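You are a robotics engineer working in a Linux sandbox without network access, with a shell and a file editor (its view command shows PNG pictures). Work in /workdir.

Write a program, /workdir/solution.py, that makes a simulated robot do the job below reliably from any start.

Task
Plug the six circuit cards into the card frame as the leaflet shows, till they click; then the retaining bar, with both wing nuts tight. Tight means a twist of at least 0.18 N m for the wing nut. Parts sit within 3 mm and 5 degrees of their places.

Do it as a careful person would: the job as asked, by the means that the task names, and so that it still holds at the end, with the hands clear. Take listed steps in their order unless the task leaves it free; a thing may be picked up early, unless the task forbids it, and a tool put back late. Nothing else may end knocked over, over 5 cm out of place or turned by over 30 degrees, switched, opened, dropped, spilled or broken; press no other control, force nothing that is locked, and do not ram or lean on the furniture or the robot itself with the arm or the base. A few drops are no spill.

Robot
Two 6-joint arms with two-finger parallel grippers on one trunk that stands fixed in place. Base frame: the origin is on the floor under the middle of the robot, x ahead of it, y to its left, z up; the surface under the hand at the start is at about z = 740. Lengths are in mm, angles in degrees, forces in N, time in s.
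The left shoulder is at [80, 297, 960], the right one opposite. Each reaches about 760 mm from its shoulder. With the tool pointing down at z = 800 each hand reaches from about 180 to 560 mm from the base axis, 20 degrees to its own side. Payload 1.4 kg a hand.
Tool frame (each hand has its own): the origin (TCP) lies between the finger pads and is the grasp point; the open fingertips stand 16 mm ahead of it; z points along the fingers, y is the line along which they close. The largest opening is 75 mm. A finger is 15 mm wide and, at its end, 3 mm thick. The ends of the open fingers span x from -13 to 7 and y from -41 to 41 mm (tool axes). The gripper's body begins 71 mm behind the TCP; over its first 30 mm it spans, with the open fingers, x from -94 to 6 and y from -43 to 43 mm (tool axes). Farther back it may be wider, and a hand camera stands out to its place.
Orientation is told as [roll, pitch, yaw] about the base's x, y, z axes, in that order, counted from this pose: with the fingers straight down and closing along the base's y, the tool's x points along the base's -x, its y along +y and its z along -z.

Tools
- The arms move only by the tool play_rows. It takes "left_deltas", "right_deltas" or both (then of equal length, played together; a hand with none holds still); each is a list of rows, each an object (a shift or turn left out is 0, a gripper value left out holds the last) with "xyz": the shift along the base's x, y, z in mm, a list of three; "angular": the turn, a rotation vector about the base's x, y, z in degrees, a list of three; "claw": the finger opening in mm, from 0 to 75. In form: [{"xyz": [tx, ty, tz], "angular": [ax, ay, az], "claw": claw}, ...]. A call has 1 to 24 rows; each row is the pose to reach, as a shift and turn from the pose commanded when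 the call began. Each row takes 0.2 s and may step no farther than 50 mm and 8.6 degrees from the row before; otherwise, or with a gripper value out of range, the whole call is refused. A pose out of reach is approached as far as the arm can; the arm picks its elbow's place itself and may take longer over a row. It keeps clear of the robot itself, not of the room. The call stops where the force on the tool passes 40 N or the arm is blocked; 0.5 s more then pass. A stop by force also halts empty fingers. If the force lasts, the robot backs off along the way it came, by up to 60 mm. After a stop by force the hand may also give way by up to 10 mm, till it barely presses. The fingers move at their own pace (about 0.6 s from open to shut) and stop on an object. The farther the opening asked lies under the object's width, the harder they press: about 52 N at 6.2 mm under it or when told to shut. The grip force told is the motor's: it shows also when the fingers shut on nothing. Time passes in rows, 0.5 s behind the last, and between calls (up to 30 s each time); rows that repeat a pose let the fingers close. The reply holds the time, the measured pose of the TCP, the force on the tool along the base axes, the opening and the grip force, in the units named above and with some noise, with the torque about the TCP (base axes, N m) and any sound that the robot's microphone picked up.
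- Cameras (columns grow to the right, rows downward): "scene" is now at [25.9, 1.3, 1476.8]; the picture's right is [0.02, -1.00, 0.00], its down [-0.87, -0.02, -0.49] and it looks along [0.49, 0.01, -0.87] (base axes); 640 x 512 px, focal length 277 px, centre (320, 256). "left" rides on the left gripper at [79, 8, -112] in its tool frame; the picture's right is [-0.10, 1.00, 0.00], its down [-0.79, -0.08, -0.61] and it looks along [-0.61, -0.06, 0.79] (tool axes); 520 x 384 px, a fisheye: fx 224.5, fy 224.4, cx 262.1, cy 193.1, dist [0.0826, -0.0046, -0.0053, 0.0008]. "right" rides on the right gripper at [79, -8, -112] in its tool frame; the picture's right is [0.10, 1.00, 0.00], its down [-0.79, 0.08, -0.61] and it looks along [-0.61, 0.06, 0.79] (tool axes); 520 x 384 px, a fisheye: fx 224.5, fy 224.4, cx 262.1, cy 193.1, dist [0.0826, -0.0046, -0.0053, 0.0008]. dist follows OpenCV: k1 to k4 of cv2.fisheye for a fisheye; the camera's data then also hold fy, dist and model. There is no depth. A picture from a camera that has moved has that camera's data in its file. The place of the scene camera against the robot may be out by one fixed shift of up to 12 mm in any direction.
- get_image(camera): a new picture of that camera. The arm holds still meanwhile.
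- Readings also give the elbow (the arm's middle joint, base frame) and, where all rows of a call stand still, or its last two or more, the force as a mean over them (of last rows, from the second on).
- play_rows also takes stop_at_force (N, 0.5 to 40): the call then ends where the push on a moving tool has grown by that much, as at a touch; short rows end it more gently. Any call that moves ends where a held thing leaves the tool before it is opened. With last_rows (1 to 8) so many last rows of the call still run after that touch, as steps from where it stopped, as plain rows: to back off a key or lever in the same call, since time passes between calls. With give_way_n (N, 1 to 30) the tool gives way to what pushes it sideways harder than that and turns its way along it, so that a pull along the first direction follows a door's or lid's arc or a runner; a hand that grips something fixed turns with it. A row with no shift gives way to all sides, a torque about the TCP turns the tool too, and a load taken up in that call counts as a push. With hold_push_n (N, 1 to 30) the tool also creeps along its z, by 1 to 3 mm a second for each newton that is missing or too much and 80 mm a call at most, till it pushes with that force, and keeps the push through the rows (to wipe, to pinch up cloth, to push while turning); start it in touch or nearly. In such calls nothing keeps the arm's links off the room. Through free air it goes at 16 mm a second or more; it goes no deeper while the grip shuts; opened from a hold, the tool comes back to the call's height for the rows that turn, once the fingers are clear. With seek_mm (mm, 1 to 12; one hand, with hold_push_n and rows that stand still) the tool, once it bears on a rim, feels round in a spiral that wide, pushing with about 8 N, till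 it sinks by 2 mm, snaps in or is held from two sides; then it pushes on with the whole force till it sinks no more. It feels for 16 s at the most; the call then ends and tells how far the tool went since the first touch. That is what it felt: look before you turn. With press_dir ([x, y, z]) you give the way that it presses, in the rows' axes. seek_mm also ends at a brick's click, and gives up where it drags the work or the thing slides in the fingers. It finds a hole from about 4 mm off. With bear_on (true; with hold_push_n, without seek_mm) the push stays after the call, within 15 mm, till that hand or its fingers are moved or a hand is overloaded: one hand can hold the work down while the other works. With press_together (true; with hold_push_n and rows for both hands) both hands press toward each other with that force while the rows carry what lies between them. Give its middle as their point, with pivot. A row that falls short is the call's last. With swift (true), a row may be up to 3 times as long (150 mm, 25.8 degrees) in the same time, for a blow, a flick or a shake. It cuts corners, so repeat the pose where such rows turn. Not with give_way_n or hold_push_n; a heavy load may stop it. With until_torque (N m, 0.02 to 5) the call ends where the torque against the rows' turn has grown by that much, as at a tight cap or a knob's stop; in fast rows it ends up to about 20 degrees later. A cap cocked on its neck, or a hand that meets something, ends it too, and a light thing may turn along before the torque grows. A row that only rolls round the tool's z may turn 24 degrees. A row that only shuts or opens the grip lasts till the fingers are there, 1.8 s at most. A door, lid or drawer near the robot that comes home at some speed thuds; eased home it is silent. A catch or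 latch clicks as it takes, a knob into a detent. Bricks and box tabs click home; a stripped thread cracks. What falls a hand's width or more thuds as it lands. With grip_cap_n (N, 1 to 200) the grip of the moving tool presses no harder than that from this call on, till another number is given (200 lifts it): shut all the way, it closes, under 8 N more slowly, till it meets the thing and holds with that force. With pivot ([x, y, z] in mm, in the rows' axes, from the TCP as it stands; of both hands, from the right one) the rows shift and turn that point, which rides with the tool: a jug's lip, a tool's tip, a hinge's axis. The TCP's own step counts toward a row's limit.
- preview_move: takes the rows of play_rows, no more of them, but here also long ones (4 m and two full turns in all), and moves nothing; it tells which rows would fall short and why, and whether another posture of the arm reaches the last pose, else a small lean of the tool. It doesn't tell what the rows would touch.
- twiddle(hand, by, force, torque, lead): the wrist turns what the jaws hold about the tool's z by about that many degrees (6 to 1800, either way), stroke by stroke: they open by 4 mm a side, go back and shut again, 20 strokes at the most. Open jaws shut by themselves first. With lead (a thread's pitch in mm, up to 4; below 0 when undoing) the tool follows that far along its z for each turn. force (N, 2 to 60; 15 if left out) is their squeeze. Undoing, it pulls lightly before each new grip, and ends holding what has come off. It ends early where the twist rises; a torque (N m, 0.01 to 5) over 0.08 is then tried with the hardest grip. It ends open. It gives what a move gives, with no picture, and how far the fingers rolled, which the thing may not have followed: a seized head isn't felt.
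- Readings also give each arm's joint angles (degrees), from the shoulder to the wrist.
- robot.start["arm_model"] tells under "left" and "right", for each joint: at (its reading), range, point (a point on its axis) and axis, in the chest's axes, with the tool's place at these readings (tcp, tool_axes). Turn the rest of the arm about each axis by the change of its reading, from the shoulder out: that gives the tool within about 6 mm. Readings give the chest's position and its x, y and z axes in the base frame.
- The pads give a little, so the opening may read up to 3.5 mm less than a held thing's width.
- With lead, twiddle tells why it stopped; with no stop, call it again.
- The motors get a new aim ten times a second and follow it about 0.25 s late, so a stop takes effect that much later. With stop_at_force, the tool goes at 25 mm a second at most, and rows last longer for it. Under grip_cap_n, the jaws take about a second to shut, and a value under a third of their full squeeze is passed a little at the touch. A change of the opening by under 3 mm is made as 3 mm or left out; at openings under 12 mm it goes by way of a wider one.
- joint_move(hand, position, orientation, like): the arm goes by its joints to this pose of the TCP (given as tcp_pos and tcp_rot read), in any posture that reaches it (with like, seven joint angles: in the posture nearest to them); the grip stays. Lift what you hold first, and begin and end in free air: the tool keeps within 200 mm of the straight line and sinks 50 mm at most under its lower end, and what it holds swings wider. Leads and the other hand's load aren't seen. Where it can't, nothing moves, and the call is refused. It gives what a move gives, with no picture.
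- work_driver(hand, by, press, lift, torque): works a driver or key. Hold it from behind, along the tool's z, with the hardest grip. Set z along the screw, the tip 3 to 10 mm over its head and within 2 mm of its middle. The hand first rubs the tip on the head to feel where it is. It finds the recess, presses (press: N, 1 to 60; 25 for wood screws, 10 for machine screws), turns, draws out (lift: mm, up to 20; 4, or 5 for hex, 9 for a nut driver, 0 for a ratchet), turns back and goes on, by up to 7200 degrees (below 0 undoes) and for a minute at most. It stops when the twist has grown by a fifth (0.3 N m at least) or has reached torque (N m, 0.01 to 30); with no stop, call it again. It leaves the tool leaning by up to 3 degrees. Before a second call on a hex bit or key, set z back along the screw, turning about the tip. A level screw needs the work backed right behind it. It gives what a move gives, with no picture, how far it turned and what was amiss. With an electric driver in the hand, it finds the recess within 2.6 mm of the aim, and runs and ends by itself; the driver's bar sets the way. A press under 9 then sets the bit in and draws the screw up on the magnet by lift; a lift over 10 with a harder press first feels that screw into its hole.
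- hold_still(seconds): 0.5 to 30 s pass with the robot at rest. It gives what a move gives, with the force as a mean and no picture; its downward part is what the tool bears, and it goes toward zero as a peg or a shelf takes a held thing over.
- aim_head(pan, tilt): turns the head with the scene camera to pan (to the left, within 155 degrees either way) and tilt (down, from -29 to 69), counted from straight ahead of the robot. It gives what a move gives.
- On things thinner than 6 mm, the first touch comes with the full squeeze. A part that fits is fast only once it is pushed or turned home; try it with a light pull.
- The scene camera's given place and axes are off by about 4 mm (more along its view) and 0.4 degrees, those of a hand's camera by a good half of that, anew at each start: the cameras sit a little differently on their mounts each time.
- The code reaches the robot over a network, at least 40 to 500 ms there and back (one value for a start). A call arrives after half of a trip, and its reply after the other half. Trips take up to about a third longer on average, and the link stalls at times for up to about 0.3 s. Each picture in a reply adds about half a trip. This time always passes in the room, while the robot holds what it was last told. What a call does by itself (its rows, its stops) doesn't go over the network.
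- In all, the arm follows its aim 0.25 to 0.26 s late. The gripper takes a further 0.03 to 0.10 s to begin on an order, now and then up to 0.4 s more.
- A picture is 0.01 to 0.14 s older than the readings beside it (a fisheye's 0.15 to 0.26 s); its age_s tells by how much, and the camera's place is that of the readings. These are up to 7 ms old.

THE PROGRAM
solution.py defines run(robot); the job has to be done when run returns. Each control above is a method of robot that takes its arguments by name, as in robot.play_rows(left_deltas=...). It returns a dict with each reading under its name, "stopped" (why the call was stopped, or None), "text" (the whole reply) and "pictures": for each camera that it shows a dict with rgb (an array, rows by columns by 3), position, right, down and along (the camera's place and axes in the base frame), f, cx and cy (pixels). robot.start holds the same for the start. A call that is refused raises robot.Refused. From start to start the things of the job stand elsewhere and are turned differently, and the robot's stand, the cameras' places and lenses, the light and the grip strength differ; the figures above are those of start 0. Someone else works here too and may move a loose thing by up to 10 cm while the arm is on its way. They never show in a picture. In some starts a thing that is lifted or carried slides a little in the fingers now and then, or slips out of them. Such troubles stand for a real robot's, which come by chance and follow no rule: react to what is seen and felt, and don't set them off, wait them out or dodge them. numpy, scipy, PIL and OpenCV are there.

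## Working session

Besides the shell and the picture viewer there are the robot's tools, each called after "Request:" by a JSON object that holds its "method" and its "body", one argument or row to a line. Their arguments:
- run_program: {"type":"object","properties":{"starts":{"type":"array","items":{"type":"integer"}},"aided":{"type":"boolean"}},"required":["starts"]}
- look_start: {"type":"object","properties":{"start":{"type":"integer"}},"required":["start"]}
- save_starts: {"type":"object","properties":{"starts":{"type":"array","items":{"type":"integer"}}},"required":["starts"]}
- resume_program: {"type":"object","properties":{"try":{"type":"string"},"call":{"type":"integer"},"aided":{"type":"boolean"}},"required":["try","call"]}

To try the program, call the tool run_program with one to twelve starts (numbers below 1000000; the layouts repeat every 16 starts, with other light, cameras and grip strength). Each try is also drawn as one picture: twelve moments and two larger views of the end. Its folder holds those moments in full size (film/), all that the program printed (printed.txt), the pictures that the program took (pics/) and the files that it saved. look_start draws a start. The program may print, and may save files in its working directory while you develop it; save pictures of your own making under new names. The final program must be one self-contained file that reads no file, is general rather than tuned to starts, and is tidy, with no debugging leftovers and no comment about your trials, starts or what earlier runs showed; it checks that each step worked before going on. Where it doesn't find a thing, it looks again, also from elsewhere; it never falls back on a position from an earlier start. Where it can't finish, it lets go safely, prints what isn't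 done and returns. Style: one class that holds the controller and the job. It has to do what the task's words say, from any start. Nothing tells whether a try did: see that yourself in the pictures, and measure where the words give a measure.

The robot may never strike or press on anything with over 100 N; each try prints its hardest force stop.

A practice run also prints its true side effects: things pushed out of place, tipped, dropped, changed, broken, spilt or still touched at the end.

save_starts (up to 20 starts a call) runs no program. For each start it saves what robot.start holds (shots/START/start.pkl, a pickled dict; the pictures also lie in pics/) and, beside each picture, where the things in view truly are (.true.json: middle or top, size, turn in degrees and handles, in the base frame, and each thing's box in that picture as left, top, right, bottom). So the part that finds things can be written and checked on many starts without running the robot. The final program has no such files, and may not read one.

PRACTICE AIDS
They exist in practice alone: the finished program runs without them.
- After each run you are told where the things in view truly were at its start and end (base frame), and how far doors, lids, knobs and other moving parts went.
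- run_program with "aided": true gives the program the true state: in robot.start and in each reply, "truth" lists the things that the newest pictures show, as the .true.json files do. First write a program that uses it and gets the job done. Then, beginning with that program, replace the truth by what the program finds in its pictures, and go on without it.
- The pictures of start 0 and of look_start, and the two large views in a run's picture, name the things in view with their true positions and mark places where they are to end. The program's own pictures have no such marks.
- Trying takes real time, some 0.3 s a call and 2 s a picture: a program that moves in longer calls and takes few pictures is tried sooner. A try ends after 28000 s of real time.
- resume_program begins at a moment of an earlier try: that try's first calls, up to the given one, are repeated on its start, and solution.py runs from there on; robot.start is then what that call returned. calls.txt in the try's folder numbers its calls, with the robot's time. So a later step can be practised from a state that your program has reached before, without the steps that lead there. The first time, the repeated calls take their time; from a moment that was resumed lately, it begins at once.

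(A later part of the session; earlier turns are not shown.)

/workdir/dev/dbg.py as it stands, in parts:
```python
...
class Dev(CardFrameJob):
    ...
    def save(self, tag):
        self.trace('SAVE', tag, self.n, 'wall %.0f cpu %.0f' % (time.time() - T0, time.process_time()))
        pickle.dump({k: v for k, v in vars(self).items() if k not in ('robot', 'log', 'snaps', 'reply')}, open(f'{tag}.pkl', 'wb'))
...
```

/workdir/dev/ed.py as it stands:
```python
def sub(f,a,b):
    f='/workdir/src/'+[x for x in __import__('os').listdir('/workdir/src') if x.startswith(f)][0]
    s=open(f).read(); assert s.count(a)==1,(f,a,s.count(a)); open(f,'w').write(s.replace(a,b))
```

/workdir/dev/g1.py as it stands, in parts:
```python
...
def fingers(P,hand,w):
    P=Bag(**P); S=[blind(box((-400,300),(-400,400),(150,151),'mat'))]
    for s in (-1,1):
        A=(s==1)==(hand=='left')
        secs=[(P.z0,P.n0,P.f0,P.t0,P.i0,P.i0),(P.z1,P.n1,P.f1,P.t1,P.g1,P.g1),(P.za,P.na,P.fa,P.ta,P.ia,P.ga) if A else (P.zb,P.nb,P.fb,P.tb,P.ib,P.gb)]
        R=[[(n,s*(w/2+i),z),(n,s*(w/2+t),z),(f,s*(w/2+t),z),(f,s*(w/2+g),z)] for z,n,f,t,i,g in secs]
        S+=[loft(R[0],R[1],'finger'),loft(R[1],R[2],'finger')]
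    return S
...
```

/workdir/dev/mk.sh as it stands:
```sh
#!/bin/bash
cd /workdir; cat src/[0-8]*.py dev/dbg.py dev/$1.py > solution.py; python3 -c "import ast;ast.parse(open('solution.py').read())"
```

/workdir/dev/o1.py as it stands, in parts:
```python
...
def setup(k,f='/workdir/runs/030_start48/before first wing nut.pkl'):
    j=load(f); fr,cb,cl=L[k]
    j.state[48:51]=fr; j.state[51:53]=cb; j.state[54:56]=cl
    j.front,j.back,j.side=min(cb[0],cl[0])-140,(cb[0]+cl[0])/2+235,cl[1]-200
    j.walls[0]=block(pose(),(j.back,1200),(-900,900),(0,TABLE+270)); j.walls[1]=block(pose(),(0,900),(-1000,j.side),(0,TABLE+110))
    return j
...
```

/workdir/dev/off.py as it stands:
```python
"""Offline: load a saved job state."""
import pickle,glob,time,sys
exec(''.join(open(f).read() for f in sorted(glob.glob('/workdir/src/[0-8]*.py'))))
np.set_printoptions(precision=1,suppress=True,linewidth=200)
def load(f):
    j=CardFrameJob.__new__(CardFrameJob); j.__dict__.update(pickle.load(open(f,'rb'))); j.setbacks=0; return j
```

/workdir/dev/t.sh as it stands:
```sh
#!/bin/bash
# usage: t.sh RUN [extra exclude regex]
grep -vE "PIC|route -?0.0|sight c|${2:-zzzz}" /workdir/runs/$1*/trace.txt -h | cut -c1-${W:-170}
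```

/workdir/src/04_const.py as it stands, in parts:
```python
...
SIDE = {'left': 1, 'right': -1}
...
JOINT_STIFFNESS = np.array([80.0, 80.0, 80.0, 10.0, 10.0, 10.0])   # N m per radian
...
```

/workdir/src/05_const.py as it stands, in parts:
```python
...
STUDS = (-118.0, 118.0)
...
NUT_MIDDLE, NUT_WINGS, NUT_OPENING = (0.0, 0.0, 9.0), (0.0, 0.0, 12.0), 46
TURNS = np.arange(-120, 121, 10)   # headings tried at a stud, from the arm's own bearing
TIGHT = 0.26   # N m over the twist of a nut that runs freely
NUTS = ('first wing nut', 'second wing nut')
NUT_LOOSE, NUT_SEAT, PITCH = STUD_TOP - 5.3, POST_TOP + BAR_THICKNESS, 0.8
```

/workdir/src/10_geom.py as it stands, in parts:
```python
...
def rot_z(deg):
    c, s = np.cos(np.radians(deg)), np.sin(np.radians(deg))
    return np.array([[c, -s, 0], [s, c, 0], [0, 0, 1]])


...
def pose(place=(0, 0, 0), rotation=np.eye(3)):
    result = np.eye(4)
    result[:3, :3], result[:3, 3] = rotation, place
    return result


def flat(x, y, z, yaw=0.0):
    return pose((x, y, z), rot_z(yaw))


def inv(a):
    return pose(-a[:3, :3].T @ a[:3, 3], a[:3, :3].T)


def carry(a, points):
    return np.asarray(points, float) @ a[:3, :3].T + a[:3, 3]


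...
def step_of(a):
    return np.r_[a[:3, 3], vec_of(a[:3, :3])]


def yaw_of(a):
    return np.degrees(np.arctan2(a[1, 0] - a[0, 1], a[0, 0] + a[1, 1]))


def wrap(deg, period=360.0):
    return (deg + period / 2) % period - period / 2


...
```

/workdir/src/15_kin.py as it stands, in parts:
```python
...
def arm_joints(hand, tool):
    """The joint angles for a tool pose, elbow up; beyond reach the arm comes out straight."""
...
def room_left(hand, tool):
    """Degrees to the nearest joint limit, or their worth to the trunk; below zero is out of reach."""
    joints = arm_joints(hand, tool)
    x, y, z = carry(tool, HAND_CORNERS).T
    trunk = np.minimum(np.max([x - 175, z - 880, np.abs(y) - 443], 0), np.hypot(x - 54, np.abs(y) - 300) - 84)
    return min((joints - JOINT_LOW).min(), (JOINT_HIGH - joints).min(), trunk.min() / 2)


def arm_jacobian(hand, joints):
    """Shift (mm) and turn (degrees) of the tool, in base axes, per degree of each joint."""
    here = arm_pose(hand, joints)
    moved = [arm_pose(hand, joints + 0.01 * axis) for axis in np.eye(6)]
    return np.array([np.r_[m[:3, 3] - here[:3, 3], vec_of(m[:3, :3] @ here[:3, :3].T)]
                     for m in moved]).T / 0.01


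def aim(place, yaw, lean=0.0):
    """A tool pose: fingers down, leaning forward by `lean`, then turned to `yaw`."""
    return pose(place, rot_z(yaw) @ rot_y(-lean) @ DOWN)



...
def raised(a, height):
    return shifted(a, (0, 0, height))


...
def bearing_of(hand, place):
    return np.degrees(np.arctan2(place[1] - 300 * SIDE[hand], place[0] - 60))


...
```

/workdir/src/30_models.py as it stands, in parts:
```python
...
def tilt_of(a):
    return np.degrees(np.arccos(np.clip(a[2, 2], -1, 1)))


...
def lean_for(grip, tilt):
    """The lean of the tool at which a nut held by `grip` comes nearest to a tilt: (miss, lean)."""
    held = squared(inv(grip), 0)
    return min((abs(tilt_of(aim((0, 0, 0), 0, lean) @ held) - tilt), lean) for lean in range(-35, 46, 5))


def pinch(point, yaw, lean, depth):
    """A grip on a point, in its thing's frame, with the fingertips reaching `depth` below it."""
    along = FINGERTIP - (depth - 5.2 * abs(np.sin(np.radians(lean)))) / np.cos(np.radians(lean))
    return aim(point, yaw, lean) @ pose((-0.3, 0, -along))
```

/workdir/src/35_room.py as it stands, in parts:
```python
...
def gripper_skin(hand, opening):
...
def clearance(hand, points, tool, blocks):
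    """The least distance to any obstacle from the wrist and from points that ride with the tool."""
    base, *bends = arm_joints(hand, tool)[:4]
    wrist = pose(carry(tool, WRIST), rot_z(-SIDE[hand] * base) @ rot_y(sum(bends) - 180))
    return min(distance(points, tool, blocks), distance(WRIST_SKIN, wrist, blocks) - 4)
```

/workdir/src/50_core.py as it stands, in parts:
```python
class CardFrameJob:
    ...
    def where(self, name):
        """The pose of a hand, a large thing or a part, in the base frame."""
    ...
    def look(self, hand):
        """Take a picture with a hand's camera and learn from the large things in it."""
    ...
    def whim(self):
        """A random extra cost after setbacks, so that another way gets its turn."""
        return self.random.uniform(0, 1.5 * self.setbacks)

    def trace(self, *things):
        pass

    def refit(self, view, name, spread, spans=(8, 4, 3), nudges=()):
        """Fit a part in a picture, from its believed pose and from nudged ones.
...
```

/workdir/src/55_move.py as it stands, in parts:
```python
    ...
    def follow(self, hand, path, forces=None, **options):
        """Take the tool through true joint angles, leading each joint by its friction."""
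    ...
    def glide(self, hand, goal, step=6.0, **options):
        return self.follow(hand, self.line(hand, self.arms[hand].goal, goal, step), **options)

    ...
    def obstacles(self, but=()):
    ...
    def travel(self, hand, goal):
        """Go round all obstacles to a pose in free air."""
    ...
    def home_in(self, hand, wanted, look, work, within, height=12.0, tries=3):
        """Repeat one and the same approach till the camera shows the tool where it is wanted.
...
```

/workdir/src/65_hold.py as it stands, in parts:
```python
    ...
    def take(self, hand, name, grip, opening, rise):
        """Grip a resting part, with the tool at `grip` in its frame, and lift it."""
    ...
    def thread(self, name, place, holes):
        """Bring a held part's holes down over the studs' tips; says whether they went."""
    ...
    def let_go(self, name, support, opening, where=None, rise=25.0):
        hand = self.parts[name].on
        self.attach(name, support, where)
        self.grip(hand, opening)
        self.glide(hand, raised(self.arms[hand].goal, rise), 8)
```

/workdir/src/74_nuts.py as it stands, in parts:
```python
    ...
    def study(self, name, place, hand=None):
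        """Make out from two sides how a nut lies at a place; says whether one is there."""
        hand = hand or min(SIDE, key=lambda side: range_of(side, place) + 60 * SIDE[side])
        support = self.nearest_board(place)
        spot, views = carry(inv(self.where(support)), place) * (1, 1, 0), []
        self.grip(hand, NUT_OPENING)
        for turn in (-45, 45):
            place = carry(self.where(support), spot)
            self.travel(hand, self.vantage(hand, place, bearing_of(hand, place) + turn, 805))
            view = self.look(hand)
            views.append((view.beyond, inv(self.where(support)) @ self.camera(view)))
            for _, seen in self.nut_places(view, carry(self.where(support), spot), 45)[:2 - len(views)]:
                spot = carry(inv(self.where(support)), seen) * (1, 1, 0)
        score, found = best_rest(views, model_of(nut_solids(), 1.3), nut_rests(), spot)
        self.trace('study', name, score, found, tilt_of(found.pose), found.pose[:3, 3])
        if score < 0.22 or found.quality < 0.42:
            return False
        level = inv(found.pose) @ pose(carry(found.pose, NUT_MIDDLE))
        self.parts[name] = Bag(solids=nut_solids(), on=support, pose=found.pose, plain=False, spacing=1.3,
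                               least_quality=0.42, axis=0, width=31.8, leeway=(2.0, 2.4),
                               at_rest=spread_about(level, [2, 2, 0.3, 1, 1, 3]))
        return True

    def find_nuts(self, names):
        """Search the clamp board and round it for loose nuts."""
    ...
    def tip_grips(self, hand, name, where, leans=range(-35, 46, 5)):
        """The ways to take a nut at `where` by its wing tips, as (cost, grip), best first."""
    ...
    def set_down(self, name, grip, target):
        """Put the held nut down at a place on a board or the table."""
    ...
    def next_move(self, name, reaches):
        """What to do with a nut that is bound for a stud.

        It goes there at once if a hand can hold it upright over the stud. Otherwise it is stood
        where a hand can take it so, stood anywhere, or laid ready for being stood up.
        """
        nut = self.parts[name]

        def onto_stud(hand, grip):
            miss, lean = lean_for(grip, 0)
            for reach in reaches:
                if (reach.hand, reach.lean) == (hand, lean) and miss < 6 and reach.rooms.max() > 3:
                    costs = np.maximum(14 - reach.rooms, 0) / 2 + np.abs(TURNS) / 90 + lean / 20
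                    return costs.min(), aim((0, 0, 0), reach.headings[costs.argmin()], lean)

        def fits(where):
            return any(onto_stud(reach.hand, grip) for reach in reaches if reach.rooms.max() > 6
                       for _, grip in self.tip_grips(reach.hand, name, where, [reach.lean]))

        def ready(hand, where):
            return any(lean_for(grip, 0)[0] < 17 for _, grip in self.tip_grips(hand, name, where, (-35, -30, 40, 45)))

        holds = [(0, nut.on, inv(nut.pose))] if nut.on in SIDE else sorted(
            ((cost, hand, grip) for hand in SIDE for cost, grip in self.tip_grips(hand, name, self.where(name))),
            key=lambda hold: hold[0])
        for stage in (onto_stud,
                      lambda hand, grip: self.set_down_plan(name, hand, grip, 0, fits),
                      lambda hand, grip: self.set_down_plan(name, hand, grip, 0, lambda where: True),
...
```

```bash
cd /workdir && cp -r src tmp/src_031 && cat > src/76_screw.py <<'E'

    # -------------------------------------------------------------- screwing the nuts on

    def on_stud(self, x, height, heading, lean):
        """The tool's pose round a nut that is at this height on a stud."""
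        wings = carry(self.where('frame'), np.add((x, 0, height), NUT_WINGS))
        return pinch(wings, heading, lean, 7.5) @ pose((0.8, 0, 0))

    def reaches(self, x):
        """For each hand and lean, how awkward the hand is at a stud, heading by heading."""
        blocks, reaches = self.obstacles(but=NUTS), {}
        for hand, lean in product(SIDE, range(0, 46, 5)):
            body, costs = gripper_skin(hand, NUT_OPENING), []
            for heading in HEADINGS:
                tool = self.on_stud(x, NUT_SEAT, heading, lean)
                room = min(room_left(hand, tool), room_left(hand, raised(tool, 25)) + 2)
                if room > 2:
                    room = min(room, clearance(hand, body[body[:, 2] < -20], tool, blocks) - 3)
                turn = wrap(heading - bearing_of(hand, tool[:3, 3]))
                costs.append(max(14 - room, 0) / 2 + abs(turn) / 120 + lean / 20 if room > 2 else 3 * TOO_AWKWARD)
            if min(costs) < TOO_AWKWARD:
                reaches[hand, lean] = np.array(costs)
        if not reaches:
            raise RuntimeError('a stud is out of reach')
        return reaches

    def stroke_plan(self, reaches, yaw):
        """The best hand, lean, first heading and sweep for turning a nut whose wings point to `yaw`."""
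        plans = []
        for (hand, lean), quarter, sweep in product(reaches, range(4), (15, 30, 45, 60)):
            first = yaw + 90 * quarter
            costs = np.interp(first - np.arange(0, sweep + 1, 5), HEADINGS, reaches[hand, lean], period=360)
            cost = costs.max() + (60 - sweep) ** 2 / 120 + 2 * (quarter % 2 == 0) + (hand != self.busy)
            plans.append(Bag(cost=cost + self.whim(), hand=hand, lean=lean, first=first, sweep=sweep))
        return min(plans, key=lambda plan: plan.cost)

    def twist(self, hand):
        """The clockwise torque about the vertical, by the reading and by how far the joints trail."""
        arm = self.arms[hand]
        jacobian = arm_jacobian(hand, arm.joints)
        jacobian[:3] = np.degrees(jacobian[:3]) / 1000
        lag = np.degrees(jacobian.T / JOINT_STIFFNESS[:, None])
        likely = np.diag(np.square([1.5, 1.5, 2.0, 0.04, 0.04, 0.6]))
        noise = np.diag(np.square([0.15, 0.4, 0.5, 0.5, 0.25, 0.2]))
        wrench = likely @ lag.T @ np.linalg.solve(lag @ likely @ lag.T + noise, arm.target - arm.joints)
        self.trace('twist', -wrench[5], arm.torque[2], arm.opening)
        return (arm.torque[2] - wrench[5]) / 2

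    def watch_nut(self, hand, name, x):
        """Look at a nut on a stud for its height and turn."""
        nut, view = self.parts[name], self.look(hand)
        starts = [flat(0, 0, height - nut.pose[2, 3], turn)
                  for height in np.linspace(NUT_SEAT, NUT_LOOSE, 3) for turn in range(-90, 90, 15)]
        found = self.refit(view, name, [0.5, 0.5, 3, 0.5, 0.5, 90], (4, 3), starts)
        self.trace('nut', found, found.pose[:3, 3], nut.pose[2, 3], yaw_of(self.where('frame') @ found.pose))
        if found.quality < nut.least_quality:
            raise LookupError(f'the {name} is not on its stud')
        nut.pose = flat(x, 0, np.clip(found.pose[2, 3], NUT_SEAT, NUT_LOOSE), yaw_of(found.pose))

    def stroke(self, name, x, plan):
        """Grip a nut on its stud and turn it; says whether it ends seated and tight."""
        hand, nut = plan.hand, self.parts[name]
        seated = nut.pose[2, 3] < NUT_SEAT + 1.5

        def tool(turn):
            return self.on_stud(x, nut.pose[2, 3], plan.first - turn, plan.lean)

        self.grip(hand, NUT_OPENING)
        self.travel(hand, raised(tool(0), 25))
        self.look(hand)
        self.home_in(hand, lambda: tool(0), lambda: self.look(hand), [(0, 0, 9)], (2.0, 1.8), 8)
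        width = self.grip(hand, 0)
        self.trace('GRIP', width, step_of(inv(tool(0)) @ self.tool(hand)))
        before, extra = self.tool(hand), 0.0
        for turn in range(5, plan.sweep + 1, 5) if seated else range(15, plan.sweep + 1, 15):
            self.glide(hand, raised(tool(turn), -1.5))
            twist = self.twist(hand)
            extra = twist - np.median(nut.free_twists)
            if extra >= TIGHT:
                break
            if not seated:
                nut.free_twists.append(twist)
        turn = yaw_of(self.tool(hand) @ inv(before))
        self.trace('STROKE', turn, extra)
        nut.pose = nut.pose @ flat(0, 0, turn * PITCH / 360, turn)
        self.grip(hand, NUT_OPENING)
        self.glide(hand, raised(self.arms[hand].goal, 25), 8)
        return seated and extra >= TIGHT

    def spin(self, name, x, plan):
        """Run a nut down its stud by stirring round it with the shut fingers."""
        hand, nut = plan.hand, self.parts[name]
        heading, top = plan.first - plan.sweep / 2, nut.pose[2, 3]
        start = yaw_of(self.where(name)) + 90 - heading

        def tool(turn):
            height = max(top - PITCH * turn / 360, NUT_SEAT) + 13
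            around = rot_z(start - turn)[:, 0] * (13.5, 11, 0) + ((plan.lean - 20) / 12, 0, 0)
            return pinch(carry(self.where('frame'), (x, 0, height)) + rot_z(heading) @ around, heading, plan.lean, 5.5)

        self.grip(hand, 0)
        self.travel(hand, raised(tool(0), 22))
        self.glide(hand, tool(0), 4)
        turns = np.arange(0, 360 * (max(top - NUT_SEAT, 0) / PITCH + 0.7), 22.5)
        for k in range(0, len(turns), 20):
            self.follow(hand, [arm_joints(hand, tool(turn)) for turn in turns[k:k + 20]])
            stud = carry(self.where('frame'), (x, 0, 0))
            rel = [rot_z(-heading) @ (carry(t, (0, 0, 10)) - stud) for t in (self.arms[hand].goal, self.tool(hand))]
            self.trace('spun', turns[k:k + 20][-1], *rel, self.reply.get(hand + '_contact_force'))
        self.glide(hand, raised(self.tool(hand), 25), 8)
        self.grip(hand, NUT_OPENING)
        self.travel(hand, raised(self.on_stud(x, NUT_SEAT, heading, plan.lean), 25))

    def screw(self, name, x, reaches):
        """Start a nut on its thread, run it down and tighten it; says whether it ends tight."""
        for _ in range(5):
            self.watch_nut(self.busy, name, x)
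            plan = self.stroke_plan(reaches, yaw_of(self.where(name)))
            self.trace('plan', plan)
            if plan.cost < 2 * TOO_AWKWARD and self.stroke(name, x, plan):
                return True
            self.spin(name, x, plan)
        return False

    def fasten(self, name):
        """One go at a wing nut; says whether it is tight."""
        x = STUDS[NUTS.index(name)]
        reaches = self.reaches(x)
        if name not in self.parts:
            self.find_nuts([nut for nut in NUTS if nut not in self.parts])
        if name not in self.parts:
            raise RuntimeError(f'the {name} is not to be seen')
        nut = self.parts[name]
        if nut.on != 'frame':
            move = self.next_move(name, reaches)
            self.trace('MOVE', move.hand, move.onto_stud, move.cost, move.target[:3, 3], tilt_of(move.target), arm_joints(move.hand, self.where(name) @ move.grip).round())
            if nut.on not in SIDE:
                self.take(move.hand, name, move.grip, NUT_OPENING, 25)
            if not move.onto_stud:
                self.set_down(name, move.grip, move.target)
                if not self.study(name, self.where(name)[:3, 3]):
                    raise LookupError(f'the {name} did not stay where it was put')
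                return False

            def place(height):
                return flat(*carry(self.where('frame'), (x, 0, height)), yaw_of(move.target @ nut.pose))

            if not self.thread(name, place, [(0, 0, 0)]):
                return False
            self.let_go(name, 'frame', NUT_OPENING, place(NUT_LOOSE))
            self.save('placed ' + name)
        return self.screw(name, x, reaches)
E
cat > tmp/e.py <<'E'
exec(open('/workdir/dev/ed.py').read())
sub('05',"TURNS = np.arange(-120, 121, 10)   # headings tried at a stud, from the arm's own bearing\nTIGHT = 0.26 ","HEADINGS = np.arange(0, 360, 10)\nTOO_AWKWARD = 20.0\nTIGHT = 0.28 ")
sub('74',"""        nut = self.parts[name]

        def onto_stud(hand, grip):
            miss, lean = lean_for(grip, 0)
            for reach in reaches:
                if (reach.hand, reach.lean) == (hand, lean) and miss < 6 and reach.rooms.max() > 3:
                    costs = np.maximum(14 - reach.rooms, 0) / 2 + np.abs(TURNS) / 90 + lean / 20
                    return costs.min(), aim((0, 0, 0), reach.headings[costs.argmin()], lean)

        def fits(where):
            return any(onto_stud(reach.hand, grip) for reach in reaches if reach.rooms.max() > 6
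                       for _, grip in self.tip_grips(reach.hand, name, where, [reach.lean]))
""","""        nut = self.parts[name]
        # The thread seats after whole turns, so the wings end nearly as they are put on.
        tightening = np.tile([self.stroke_plan(reaches, heading + 83).cost for heading in HEADINGS[:18]], 2)

        def onto_stud(hand, grip):
            miss, lean = lean_for(grip, 0)
            costs = reaches.get((hand, lean), np.inf) + tightening - tightening.min()
            if miss < 6 and costs.min() < 12:
                return costs.min(), aim((0, 0, 0), HEADINGS[costs.argmin()], lean)

        def fits(where):
            return any(onto_stud(hand, grip) for hand, lean in reaches
                       for _, grip in self.tip_grips(hand, name, where, [lean]))
""")
sub('74',"leeway=(2.0, 2.4),\n","leeway=(2.0, 2.4), free_twists=[0.05],\n")
E
python3 tmp/e.py; cat > dev/o2.py <<'E'
__name__='x'
exec(open('/workdir/dev/o1.py').read())
for k in L:
  for x in STUDS:
    j=setup(k); t=time.time(); R=j.reaches(x); t1=time.time()
    P=[j.stroke_plan(R,h+83) for h in HEADINGS[:18]]
    tight=np.tile([p.cost for p in P],2)
    best=min(((c+tight-tight.min()).min(),key,HEADINGS[(c+tight).argmin()]) for key,c in R.items())
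    print(k,x,' '.join('%2d'%p.cost for p in P),'%.1f'%best[0],best[1:],'%.1f %.1f'%(t1-t,time.time()-t1))
E
python3 dev/o2.py
```

```text
0 -118.0  1  1  1  1  1  1  1  1  1  1  1  1  1  1  1  1  1  1 0.3 (('left', 0), np.int64(330)) 0.3 0.1
0 118.0  2  3  2  1  1  1  0  0  1  1  1  2  3  3  3  2  2  2 0.8 (('right', 10), np.int64(60)) 0.3 0.1
1 -118.0  2  2  2  3  3  9  4  3  5  4  4  4  5  5 10  6  5  3 1.5 (('left', 25), np.int64(10)) 0.2 0.0
1 118.0  1  1  1  1  1  1  1  1  1  1  1  1  1  1  1  1  1  1 0.4 (('left', 0), np.int64(280)) 0.3 0.1
2 -118.0  2  2  2  2  2  2  3  4  3  4  4  4  4  4  4  4  2  2 1.0 (('left', 15), np.int64(0)) 0.3 0.1
2 118.0  1  0  0  0  0  0  0  0  0  0  0  0  0  0  0  1  1  1 0.3 (('right', 0), np.int64(40)) 0.4 0.1
3 -118.0  1  1  1  1  1  1  1  1  1  1  1  1  2  1  1  1  1  1 0.8 (('left', 5), np.int64(260)) 0.4 0.1
3 118.0  5  4  2  1  1  1  1  1  2  3  6  4  3  3  3  3  3  4 1.3 (('right', 20), np.int64(40)) 0.2 0.0
4 -118.0  0  0  0  0  0  0  0  0  0  0  0  0  0  0  1  2  2  0 0.3 (('right', 0), np.int64(30)) 0.3 0.1
4 118.0  1  1  1  1  1  1  1  1  1  1  1  1  1  1  1  1  1  1 0.5 (('left', 0), np.int64(270)) 0.3 0.1
5 -118.0 13 11  7  6  5 22 37 25 16 15 13  9  8  7 24 35 23 14 5.3 (('left', 0), np.int64(20)) 0.3 0.1
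5 118.0  1  1  1  1  1  0  0  0  0  0  0  1  1  1  1  1  1  1 0.7 (('left', 5), np.int64(260)) 0.4 0.1
6 -118.0  2  2  3  2  1  1  1  1  1  1  3  5  4  3  3  3  3  2 1.3 (('right', 20), np.int64(60)) 0.2 0.0
6 118.0  1  1  0  0  0  0  0  0  0  0  0  0  0  0  0  0  0  1 0.3 (('right', 0), np.int64(80)) 0.4 0.1
7 -118.0  0  0  0  0  0  0  0  0  0  0  0  0  1  2  2  2  1  1 0.5 (('right', 5), np.int64(20)) 0.3 0.0
7 118.0  1  1  1  1  2  1  1  1  1  1  1  2  3  3  2  2  1  1 1.1 (('left', 10), np.int64(260)) 0.3 0.1
8 -118.0  2  2  3  3  2  2  1  1  1  2  4  5  5  4  4  3  3  3 1.6 (('right', 25), np.int64(60)) 0.2 0.0
8 118.0  1  1  1  1  1  1  1  1  1  1  1  1  1  1  1  1  1  1 0.4 (('left', 0), np.int64(280)) 0.3 0.1
9 -118.0  2  2  2  2  2  3  8  6  5  4  4  4  4  4  5  6  4  3 1.3 (('left', 20), np.int64(0)) 0.2 0.0
9 118.0  1  1  1  1  1  1  1  1  1  1  1  1  1  1  1  1  1  1 0.3 (('left', 0), np.int64(330)) 0.3 0.1
10 -118.0  1  1  1  1  1  1  1  1  1  1  1  2  2  1  1  1  1  1 0.5 (('left', 5), np.int64(330)) 0.3 0.1
10 118.0  0  0  0  0  0  0  0  0  0  0  0  0  0  0  0  2  2  1 0.3 (('right', 0), np.int64(30)) 0.3 0.1
11 -118.0  1  1  1  1  1  0  0  0  0  0  0  1  1  1  1  1  1  1 0.8 (('right', 10), np.int64(40)) 0.4 0.1
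11 118.0 60 60 30 19  9  9 21 60 60 60 60 32 21 11 11 23 60 60 2.4 (('right', 45), np.int64(40)) 0.2 0.0
12 -118.0  1  1  0  0  0  0  0  0  0  0  0  0  0  0  0  0  0  1 0.2 (('left', 0), np.int64(290)) 0.4 0.1
12 118.0  1  1  1  0  0  0  0  0  0  0  0  0  1  1  2  2  2  1 0.6 (('right', 5), np.int64(50)) 0.3 0.1
13 -118.0  1  1  1  1  1  1  1  1  1  1  1  1  1  1  1  1  1  1 0.3 (('left', 0), np.int64(340)) 0.3 0.1
13 118.0  3  3  3 10  9  4  2  2  5  5  5  5 12 11  6  4  4  3 2.3 (('right', 40), np.int64(60)) 0.2 0.0
14 -118.0  0  0  0  0  0  0  0  0  0  0  0  0  0  0  0  2  2  2 0.3 (('right', 0), np.int64(40)) 0.3 0.1
14 118.0  9  4  2  2  1  1  1  2  2 11  6  4  4  3  3  3  4  4 1.5 (('right', 25), np.int64(50)) 0.2 0.0
15 -118.0  1  1  1  1  1  1  1  1  1  1  1  2  1  1  1  1  1  1 0.3 (('left', 0), np.int64(340)) 0.3 0.1
15 118.0  2  2  1  1  0  0  0  0  0  0  1  1  2  2  2  2  2  2 0.8 (('right', 10), np.int64(30)) 0.3 0.1
```

```bash
cd /workdir && dev/mk.sh xnuts
```

```text
(no output)
```

Request:
{"method": "resume_program", "body": {
  "try": "030_start48",
  "call": 166,
  "aided": true
}}

```text
start 48: the program ran to its end; ended at 3771 s after 1599 calls; force stops 0; side effects: none; picture: runs/032_start48/film.png
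truly, at the start (base frame, mm): card frame middle [412.0, 32.0, 804.0], turned -55.0 degrees; retaining bar middle [398.0, -212.0, 765.0], turned -4.0 degrees; yellow circuit card middle [421.0, 290.0, 789.0], turned -88.0 degrees; blue circuit card middle [303.0, 237.0, 789.0], turned -88.0 degrees; red circuit card middle [422.0, 246.0, 789.0], turned 92.0 degrees; white circuit card middle [300.0, 337.0, 789.0], turned -88.0 degrees; green circuit card middle [420.0, 340.0, 789.0], turned -88.0 degrees; black circuit card middle [301.0, 287.0, 789.0], turned -88.0 degrees; wing nut middle [309.0, -161.0, 756.0], turned 174.0 degrees; wing nut middle [502.0, -302.0, 756.0], turned -125.0 degrees; slotted board middle [391.0, 292.0, 753.0], turned -88.0 degrees; clamp board middle [395.0, -247.0, 751.0], turned -94.0 degrees
truly, at the end (base frame, mm): card frame middle [412.0, 32.0, 804.0], turned -55.0 degrees; retaining bar middle [412.0, 33.0, 853.0], turned -55.0 degrees; yellow circuit card middle [362.0, 105.0, 810.0], turned -55.0 degrees; blue circuit card middle [382.0, 76.0, 810.0], turned -55.0 degrees; red circuit card middle [403.0, 46.0, 810.0], turned -55.0 degrees; white circuit card middle [423.0, 17.0, 810.0], turned -55.0 degrees; green circuit card middle [444.0, -13.0, 810.0], turned -55.0 degrees; black circuit card middle [464.0, -43.0, 809.0], turned -55.0 degrees; wing nut middle [345.0, 130.0, 866.0], turned -156.0 degrees; wing nut middle [479.0, -64.0, 866.0], turned 91.0 degrees; putty tin middle [470.0, -475.0, 757.0], turned -100.0 degrees; slotted board middle [391.0, 292.0, 753.0], turned -88.0 degrees; clamp board middle [395.0, -247.0, 751.0], turned -94.0 degrees; record brush middle [565.0, -475.0, 759.0], turned -8.0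 degrees
ALL DONE
```

```bash
cd /workdir && W=150 dev/t.sh 032 "sight|refit|miss |places" | cut -c1-150 | head -230
```

```text
166 330s SAVE before first wing nut 166 wall 1 cpu 0
173 348s route -0.61 12 37
178 363s study first wing nut 0.5513078 q0.76 n281 90.85 [-71.19 -92.73 17.44]
183 376s study second wing nut 0.4121877 q0.67 n331 90.49 [ 52.07 118.13 16.51]
183 376s MOVE left False 4.52 [333.58 -61.08 741.17] 10.85 [ 54. 48. 96. -0. 61. -33.]
186 386s route -1.39 13 49
192 403s at [-0.48 -0.08 -1.03 1.3 -0.04 1.37]
193 405s width 30.80
195 407s TRUTH wing nut (309.0, -160.0, 776.0, 174.0, 87)
195 407s in hand [-0.54 0.1 0.62 -0.09 1.91 0.14]
197 413s TRUTH wing nut (330.0, -55.0, 763.0, 127.0, 7)
197 413s TRUTH wing nut (502.0, -302.0, 756.0, -125.0, 90)
199 417s TRUTH wing nut (333.0, -60.0, 751.0, 127.0, 7)
200 419s lowered [-2.39 0.21 3.95 0.01 0.67 0.25] [-0.8, 2.5, 1.6]
208 440s TRUTH wing nut (332.0, -61.0, 749.0, 127.0, 0)
208 440s TRUTH wing nut (502.0, -302.0, 756.0, -125.0, 90)
210 446s study first wing nut 0.42280537 q0.70 n347 2.76 [-182.2 -76.72 0.97]
210 446s MOVE left True 0.56 [0. 0. 0.] 180.00 [ 58. 54. 76. 50. 90. -83.]
221 481s at [ 1.28 -0.44 0.46 0.73 -0.09 0.25]
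222 483s width 30.80
224 485s TRUTH wing nut (331.0, -59.0, 772.0, 126.0, 0)
224 485s in hand [-1.24 -0.25 0.68 -0.21 0.24 0.12]
227 493s TRUTH wing nut (343.0, 129.0, 893.0, -121.0, 1)
227 493s TRUTH wing nut (502.0, -302.0, 756.0, -125.0, 90)
229 496s TRUTH wing nut (344.0, 130.0, 879.0, -121.0, 0)
230 499s lowered [-0.1 -1.46 1.99 -0.31 0.22 -0.02] [1.6, -0.8, 4.0]
231 499s TRUTH wing nut (344.0, 129.0, 870.0, -121.0, 0)
231 499s TRUTH wing nut (502.0, -302.0, 756.0, -125.0, 90)
231 499s holes [[-0.14 -1.17 -6.49]]
233 503s SAVE placed first wing nut 233 wall 210 cpu 20
234 503s nut q0.70 n160 [-118.27 0.15 122.13] 121.70 57.88
234 503s plan namespace(cost=np.float64(0.5110024119979281), hand='left', lean=0, first=np.float64(327.88279297570057), sweep=60)
240 511s GRIP 30.80 [-0.18 0.34 0.37 -0.05 -0.11 0.24]
241 513s twist 0.05 0.04 30.70
242 515s twist 0.03 0.05 30.70
243 517s twist 0.10 0.04 30.80
244 519s twist 0.08 0.01 30.80
244 519s STROKE -59.28 -0.00
250 535s spun 427.50 [ 0.23 10.92 133.22] [-12.61 6.45 133.93] [-2.4, 3.3, 0.1]
251 540s spun 877.50 [ 12.04 -1.3 132.22] [-10.59 4.17 134.56] [1.8, 3.8, 1.2]
252 544s spun 1327.50 [ -2.96 -10.92 131.22] [-11.05 2.07 134.67] [1.9, 1.1, 2.0]
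253 550s spun 1777.50 [-14.77 1.3 130.22] [-13.23 4.59 133.27] [-2.0, 1.2, -0.3]
254 554s spun 2227.50 [ 0.23 10.92 129.5 ] [-12.97 7.82 130.18] [-2.5, 3.8, -0.5]
255 556s spun 2340.00 [ 10.41 -5.38 129.5 ] [-11.64 6.14 131.87] [4.0, 3.4, 1.7]
259 562s TRUTH wing nut (344.0, 129.0, 870.0, 156.0, 0)
259 562s nut q0.69 n176 [-117.78 -0.34 120.78] 121.57 -22.87
259 562s plan namespace(cost=np.float64(0.8173655885734242), hand='left', lean=0, first=np.float64(67.12874991676004), sweep=60)
266 576s GRIP 30.80 [ 0.37 0.31 1.76 -0.21 -0.05 0.01]
267 578s twist 0.06 0.05 30.80
268 580s twist 0.02 0.03 30.80
269 582s twist 0.03 0.06 30.80
270 584s twist 0.07 0.01 30.80
270 584s STROKE -59.63 -0.01
276 600s spun 427.50 [ -3.04 -10.91 132.3 ] [ 4.39 -3.62 136.97] [3.7, 2.3, 3.0]
277 605s spun 877.50 [-14.76 1.37 131.3 ] [-10.13 -1.22 136.9 ] [2.6, -1.3, 1.0]
278 610s spun 1327.50 [ 0.31 10.91 130.3 ] [ -3.56 3.63 136.36] [-2.5, -1.4, 1.8]
279 614s spun 1777.50 [ 12.03 -1.37 129.5 ] [ 0.62 1.62 136.23] [-2.8, 0.5, 2.0]
280 617s spun 1935.00 [-14.38 -2.91 129.5 ] [ -9.41 -1.59 136.78] [2.1, 0.4, 3.8]
284 622s TRUTH wing nut (344.0, 129.0, 870.0, 95.0, 0)
284 622s nut q0.78 n8 [-117.71 -1.14 121.28] 120.65 -174.33
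284 622s plan namespace(cost=np.float64(2.304943512316542), hand='left', lean=0, first=np.float64(5.6714955821403805), sweep=60)
287 626s TRUTH wing nut (502.0, -302.0, 756.0, -125.0, 90)
290 631s GRIP 30.80 [-0.19 0.02 0.87 -0.16 -0.04 -0.04]
291 633s twist 0.08 0.04 30.80
292 635s twist 0.03 0.08 30.80
293 637s twist 0.03 0.05 30.80
294 639s twist 0.02 0.07 30.80
294 639s STROKE -59.97 -0.00
300 654s spun 427.50 [-14.75 1.43 132.79] [ -9.13 1.57 136.66] [1.9, -1.0, 0.8]
301 659s spun 877.50 [ 0.39 10.91 131.79] [ -8.12 6.92 136.22] [-4.3, 0.7, 0.2]
302 664s spun 1327.50 [ 12.02 -1.43 130.79] [ -3.69 2.05 136.21] [-3.1, 2.4, 1.3]
303 669s spun 1777.50 [ -3.12 -10.91 129.79] [ -2.24 -2.15 136.46] [3.1, 0.5, 4.0]
304 674s spun 2160.00 [ -8.11 -9.53 129.5 ] [ -2.17 -2.35 136.49] [3.4, 0.6, 3.7]
308 678s TRUTH wing nut (344.0, 129.0, 870.0, 32.0, 0)
308 678s nut q0.58 n154 [-117.73 0.41 120.49] 121.14 177.62
308 678s plan namespace(cost=np.float64(2.2629194820793854), hand='left', lean=0, first=np.float64(357.6227256613687), sweep=60)
314 687s GRIP 11.30 [-1.12 -0.2 0.52 -0.16 -0.03 -0.2 ]
315 689s twist 0.03 0.04 11.30
316 691s twist 0.06 0.02 11.30
317 693s twist 0.05 0.09 11.30
318 695s twist 0.06 0.04 11.20
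318 695s STROKE -59.95 0.00
324 711s spun 427.50 [-14.75 1.42 132. ] [-14.15 -1.43 133.16] [1.0, -1.2, 0.8]
325 716s spun 877.50 [ 0.38 10.91 131. ] [-13.46 -0.59 132.42] [-6.1, 0.2, 0.7]
326 721s spun 1327.50 [ 12.02 -1.42 130. ] [ -8.79 -6.93 131.94] [-5.0, 2.1, 0.6]
327 726s spun 1777.50 [ -3.11 -10.91 129.5 ] [ -3.9 -11.29 131.06] [2.0, -1.1, 0.5]
328 727s spun 1800.00 [ -8.1 -9.53 129.5 ] [ -8.24 -10.74 129.78] [1.5, -1.1, -0.1]
332 732s TRUTH wing nut (344.0, 129.0, 870.0, -56.0, 0)
332 732s nut q0.73 n159 [-117.87 0.2 120.56] 120.35 123.15
332 732s plan namespace(cost=np.float64(0.5341712421655153), hand='left', lean=0, first=np.float64(393.1531088450081), sweep=60)
335 738s TRUTH wing nut (502.0, -302.0, 756.0, -125.0, 90)
338 744s GRIP 30.80 [ 0.31 0.08 0.55 0.02 0.36 -0.2 ]
339 746s twist 0.03 0.02 30.80
340 748s twist 0.00 0.04 30.80
341 750s twist -0.00 0.05 30.80
342 752s twist 0.02 0.03 30.80
342 752s STROKE -60.11 -0.02
348 768s spun 427.50 [ 0.43 10.9 132.08] [-10.78 7.36 133.91] [-4.4, -0.7, 0.1]
349 772s spun 877.50 [ 12.01 -1.46 131.08] [-11.09 7.34 133.69] [-4.7, 1.8, -0.1]
350 777s spun 1327.50 [ -3.16 -10.9 130.08] [-13. 2.53 133.51] [1.4, 1.1, 2.4]
351 782s spun 1777.50 [-14.75 1.46 129.5 ] [-12.4 5.51 132.25] [1.6, -0.7, 0.7]
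352 784s spun 1822.50 [ -9.56 8.74 129.5 ] [-10.08 9.35 132.79] [-1.9, 0.9, -0.8]
356 789s TRUTH wing nut (344.0, 129.0, 870.0, -132.0, 0)
356 789s nut q0.73 n35 [-117.85 0.13 121.66] 120.43 -15.23
356 789s plan namespace(cost=np.float64(1.2844667583353218), hand='left', lean=0, first=np.float64(74.76873492267529), sweep=60)
362 800s GRIP 11.50 [ 0.15 0.13 0.89 0.08 -0.02 0.18]
363 802s twist 0.05 0.02 11.10
364 804s twist 0.05 0.01 11.10
365 806s twist 0.06 0.03 11.10
366 808s twist 0.02 0.05 11.10
366 808s STROKE -59.62 -0.01
372 824s spun 427.50 [ -3.04 -10.91 133.17] [ 0.95 -2. 136.1 ] [1.2, 1.3, 4.5]
373 829s spun 877.50 [-14.76 1.37 132.17] [ -9.82 -2.44 136.47] [1.9, -0.9, 0.5]
374 834s spun 1327.50 [ 0.31 10.91 131.17] [ 0.11 2.51 136.09] [-0.9, -0.1, 0.5]
375 839s spun 1777.50 [ 12.03 -1.37 130.17] [ 5.19 1.66 135.45] [-2.8, 2.0, 2.6]
376 844s spun 2227.50 [ -3.04 -10.91 129.5 ] [ 0.8 -1.91 136.15] [2.4, 1.4, 3.5]
377 846s spun 2317.50 [-14.76 1.37 129.5 ] [ -7.6 -2.98 136.25] [3.1, 1.1, 3.3]
381 850s TRUTH wing nut (345.0, 129.0, 869.0, 166.0, 0)
381 850s nut q0.73 n84 [-118.38 0.53 119.64] 121.52 -15.91
381 850s plan namespace(cost=np.float64(1.2218365502058353), hand='left', lean=0, first=np.float64(74.09476898731684), sweep=60)
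387 861s GRIP 30.70 [-0.04 0.27 0.27 -0.21 0.26 0.16]
388 863s twist 0.06 0.03 30.70
389 865s twist 0.10 0.07 30.70
390 866s twist 0.01 0.05 30.70
391 868s twist 0.05 0.04 30.70
391 868s STROKE -59.50 0.00
397 884s spun 427.50 [ -3.01 -10.92 131.16] [ 3.07 -10.07 130.15] [4.1, -0.3, -0.2]
398 889s spun 877.50 [-14.77 1.34 130.16] [ 1.96 -8.75 130.49] [5.5, 1.2, 0.0]
399 894s spun 1327.50 [ 0.28 10.92 129.5 ] [ 4.6 -6.03 130.94] [0.3, -1.7, -1.6]
400 896s spun 1417.50 [ 12.03 -1.34 129.5 ] [ 8.08 -6.4 130.95] [-2.3, 0.7, -0.5]
404 901s TRUTH wing nut (345.0, 129.0, 869.0, 99.0, 0)
404 901s nut q0.68 n177 [-118.23 -0.06 120.48] 119.51 -80.03
404 901s plan namespace(cost=np.float64(0.3408617833586893), hand='left', lean=0, first=np.float64(9.972915151389188), sweep=60)
407 906s TRUTH wing nut (502.0, -302.0, 756.0, -125.0, 90)
410 911s GRIP 30.80 [-0.29 0.1 1.09 -0.11 -0.06 0.23]
411 913s twist 0.02 0.06 30.80
412 915s twist 0.02 0.05 30.80
413 917s twist 0.02 0.08 30.80
414 919s twist 0.00 0.03 30.80
414 919s STROKE -59.84 -0.03
420 934s spun 427.50 [ -3.09 -10.91 132. ] [ 0.85 -14.14 132.7 ] [3.2, -0.8, 0.7]
421 940s spun 877.50 [-14.76 1.4 131. ] [-12.31 -7.81 131.95] [1.3, -4.4, 0.2]
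422 944s spun 1327.50 [ 0.36 10.91 130. ] [-12.04 -2.04 132.2 ] [-5.5, -1.1, 0.5]
423 949s spun 1777.50 [ 12.02 -1.4 129.5 ] [ -6.69 -6.9 131.37] [-4.5, 1.5, -0.3]
424 950s spun 1800.00 [ 10.34 -5.47 129.5 ] [ -5.27 -8.75 131.02] [-0.2, -0.5, 0.3]
428 956s TRUTH wing nut (345.0, 129.0, 869.0, -35.0, 0)
428 956s nut q0.69 n104 [-117.72 0.1 119.38] 120.35 145.27
428 956s plan namespace(cost=np.float64(0.718614938999214), hand='left', lean=0, first=np.float64(415.27453652846907), sweep=60)
434 967s GRIP 30.80 [ 1.05 0.21 0.98 -0.02 0.48 -0.37]
435 969s twist 0.07 0.06 30.80
436 971s twist 0.07 0.08 30.80
437 972s twist 0.00 0.05 30.80
438 974s twist -0.01 0.02 30.80
438 974s STROKE -60.42 -0.04
444 990s spun 427.50 [ 0.5 10.89 130.89] [-10.51 8.28 133.25] [-3.6, -0.8, -0.1]
445 995s spun 877.50 [ 12. -1.52 129.89] [ -9.29 8.11 132.98] [-6.1, 1.8, 0.7]
446 1000s spun 1305.00 [ 2.03 -10.65 129.5 ] [-10.47 7.39 132.77] [0.3, 1.7, 3.4]
448 1003s route -0.26 0 2
450 1005s TRUTH wing nut (345.0, 129.0, 869.0, -109.0, 0)
450 1005s TRUTH wing nut (502.0, -302.0, 756.0, -125.0, 90)
450 1005s nut q0.78 n12 [-118.98 -2.96 124.34] 119.24 -3.66
450 1005s plan namespace(cost=np.float64(2.256310918424063), hand='right', lean=20, first=np.float64(86.33577598167699), sweep=60)
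459 1029s GRIP 11.60 [ 0.07 -0.04 -0.91 0.4 -0.01 -0.06]
460 1030s twist 0.05 0.02 11.60
461 1032s twist 0.09 -0.01 11.60
462 1034s twist 0.12 0.06 11.60
463 1036s twist 0.09 0.06 11.60
463 1036s STROKE -59.34 0.03
469 1052s spun 427.50 [ -1.68 -10.93 134.79] [ 2.9 -1.84 136.95] [0.8, 5.1, 1.3]
470 1057s spun 877.50 [-13.52 1.28 133.79] [ -7.73 0.72 137.32] [2.1, 1.8, 0.5]
471 1062s spun 1327.50 [ 1.47 10.93 132.79] [ -5.87 2.31 136.38] [-1.1, -5.9, 0.5]
472 1067s spun 1777.50 [ 13.3 -1.28 131.79] [ 5.1 0.04 136.65] [-3.4, -2.9, 0.2]
473 1072s spun 2227.50 [ -1.68 -10.93 131.07] [ 11.59 -1.8 135.31] [2.3, 6.3, 0.8]
474 1074s spun 2340.00 [-11.89 5.37 131.07] [ 8.79 1.38 138.01] [0.5, -1.5, 0.0]
478 1079s TRUTH wing nut (345.0, 129.0, 869.0, -170.0, 0)
478 1079s nut q0.76 n95 [-118.43 0.34 120.01] 121.57 9.61
478 1079s plan namespace(cost=np.float64(1.3678379313688016), hand='right', lean=20, first=np.float64(99.60648482748253), sweep=60)
486 1094s GRIP 30.80 [ 0.16 -0.48 2.26 0.3 0.07 -0.11]
487 1096s twist 0.03 0.06 30.80
488 1097s twist 0.06 0.07 30.80
489 1099s twist 0.04 0.07 30.80
490 1101s twist 0.10 0.06 30.80
490 1101s STROKE -59.41 0.04
496 1117s spun 427.50 [ -1.73 -10.92 133.1 ] [ 4.88 -10.84 133.11] [2.8, 4.4, 0.4]
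497 1122s spun 877.50 [-13.51 1.32 132.1 ] [ 3.1 -7.34 136.2 ] [4.3, 4.1, 0.0]
498 1126s spun 1327.50 [ 1.51 10.92 131.1 ] [ 1.87 -5.67 135.85] [0.5, -5.1, -0.4]
499 1130s spun 1575.00 [-13.11 -2.96 131.07] [ -3.23 -11.19 133.64] [5.0, 3.6, -0.4]
503 1135s TRUTH wing nut (345.0, 129.0, 869.0, 91.0, 0)
503 1135s TRUTH wing nut (502.0, -302.0, 756.0, -125.0, 90)
503 1135s nut q0.76 n153 [-118.07 0.29 119.55] 119.88 -89.42
503 1135s plan namespace(cost=np.float64(1.2605842593298022), hand='left', lean=0, first=np.float64(0.5833735738820565), sweep=60)
512 1159s GRIP 30.80 [-1.14 -0.24 0.29 -0.4 -0.39 0.14]
513 1161s twist 0.05 0.04 30.80
514 1163s twist 0.04 0.03 30.80
515 1165s twist 0.07 0.02 30.80
516 1167s twist 0.06 0.05 30.80
516 1167s STROKE -59.54 0.01
522 1182s spun 427.50 [ -3.02 -10.92 131.06] [ 3.06 -13.13 131.16] [1.7, -1.7, 0.3]
523 1187s spun 877.50 [-14.76 1.35 130.06] [-12.71 -7.74 130.03] [1.3, -3.9, 0.1]
524 1192s spun 1327.50 [ 0.29 10.92 129.5 ] [-13.7 -2.97 129.75] [-4.5, -0.5, -0.8]
525 1194s spun 1372.50 [ 9.28 6.76 129.5 ] [-13.06 -2.73 129.91] [-5.3, 2.3, -0.7]
529 1199s TRUTH wing nut (345.0, 129.0, 868.0, -41.0, 0)
529 1199s nut q0.73 n147 [-118.19 0.16 119.36] 119.41 138.92
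529 1199s plan namespace(cost=np.float64(0.6637324586760524), hand='left', lean=0, first=np.float64(408.92190801239013), sweep=60)
535 1210s GRIP 30.80 [ 0.94 0.13 1.63 0.06 0.48 -0.26]
536 1212s twist 0.08 0.05 30.80
537 1214s twist 0.02 0.06 30.80
538 1216s twist 0.03 0.03 30.80
539 1218s twist 0.00 0.07 30.70
539 1218s STROKE -60.17 -0.01
545 1233s spun 427.50 [ 0.44 10.9 130.87] [-10.91 8.59 132.19] [-4.3, -1.0, -0.1]
546 1238s spun 877.50 [ 12.01 -1.47 129.87] [ -9.21 9.62 132.01] [-7.0, 2.3, 1.4]
547 1243s spun 1282.50 [ 6.81 -8.75 129.5 ] [-10.79 7.61 131.42] [-4.4, 3.1, 1.9]
551 1249s TRUTH wing nut (345.0, 130.0, 868.0, -116.0, 0)
551 1249s TRUTH wing nut (502.0, -302.0, 756.0, -125.0, 90)
551 1249s nut q0.78 n12 [-118.61 -1.07 121.06] 119.22 -9.77
551 1249s plan namespace(cost=np.float64(1.7746069087103045), hand='left', lean=0, first=np.float64(80.22795882428429), sweep=60)
557 1259s GRIP 11.80 [ 0.32 0.43 0.71 -0.2 0.28 0.25]
558 1261s twist 0.09 0.05 11.80
559 1263s twist 0.03 0.06 11.80
560 1265s twist 0.04 0.05 11.80
561 1267s twist 0.09 0.03 11.60
561 1267s STROKE -59.18 0.01
567 1283s spun 427.50 [ -2.94 -10.92 132.58] [ -2.09 -2.04 134.58] [1.2, 0.6, 1.6]
568 1288s spun 877.50 [-14.77 1.28 131.58] [-12.81 -3.05 134.8 ] [1.7, -0.4, -1.2]
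569 1293s spun 1327.50 [ 0.21 10.92 130.58] [ -2. 3.71 134.83] [-0.6, 0.1, 0.3]
570 1298s spun 1777.50 [ 12.04 -1.28 129.58] [ 5.6 2.46 133.71] [-3.1, 0.4, 1.1]
571 1301s spun 2047.50 [ 0.21 10.92 129.5 ] [ -1.33 3.45 134.32] [-1.6, -0.6, -0.5]
575 1306s TRUTH wing nut (345.0, 130.0, 868.0, 160.0, 0)
575 1306s nut q0.69 n139 [-118.28 0.2 118.18] 120.93 -20.45
```

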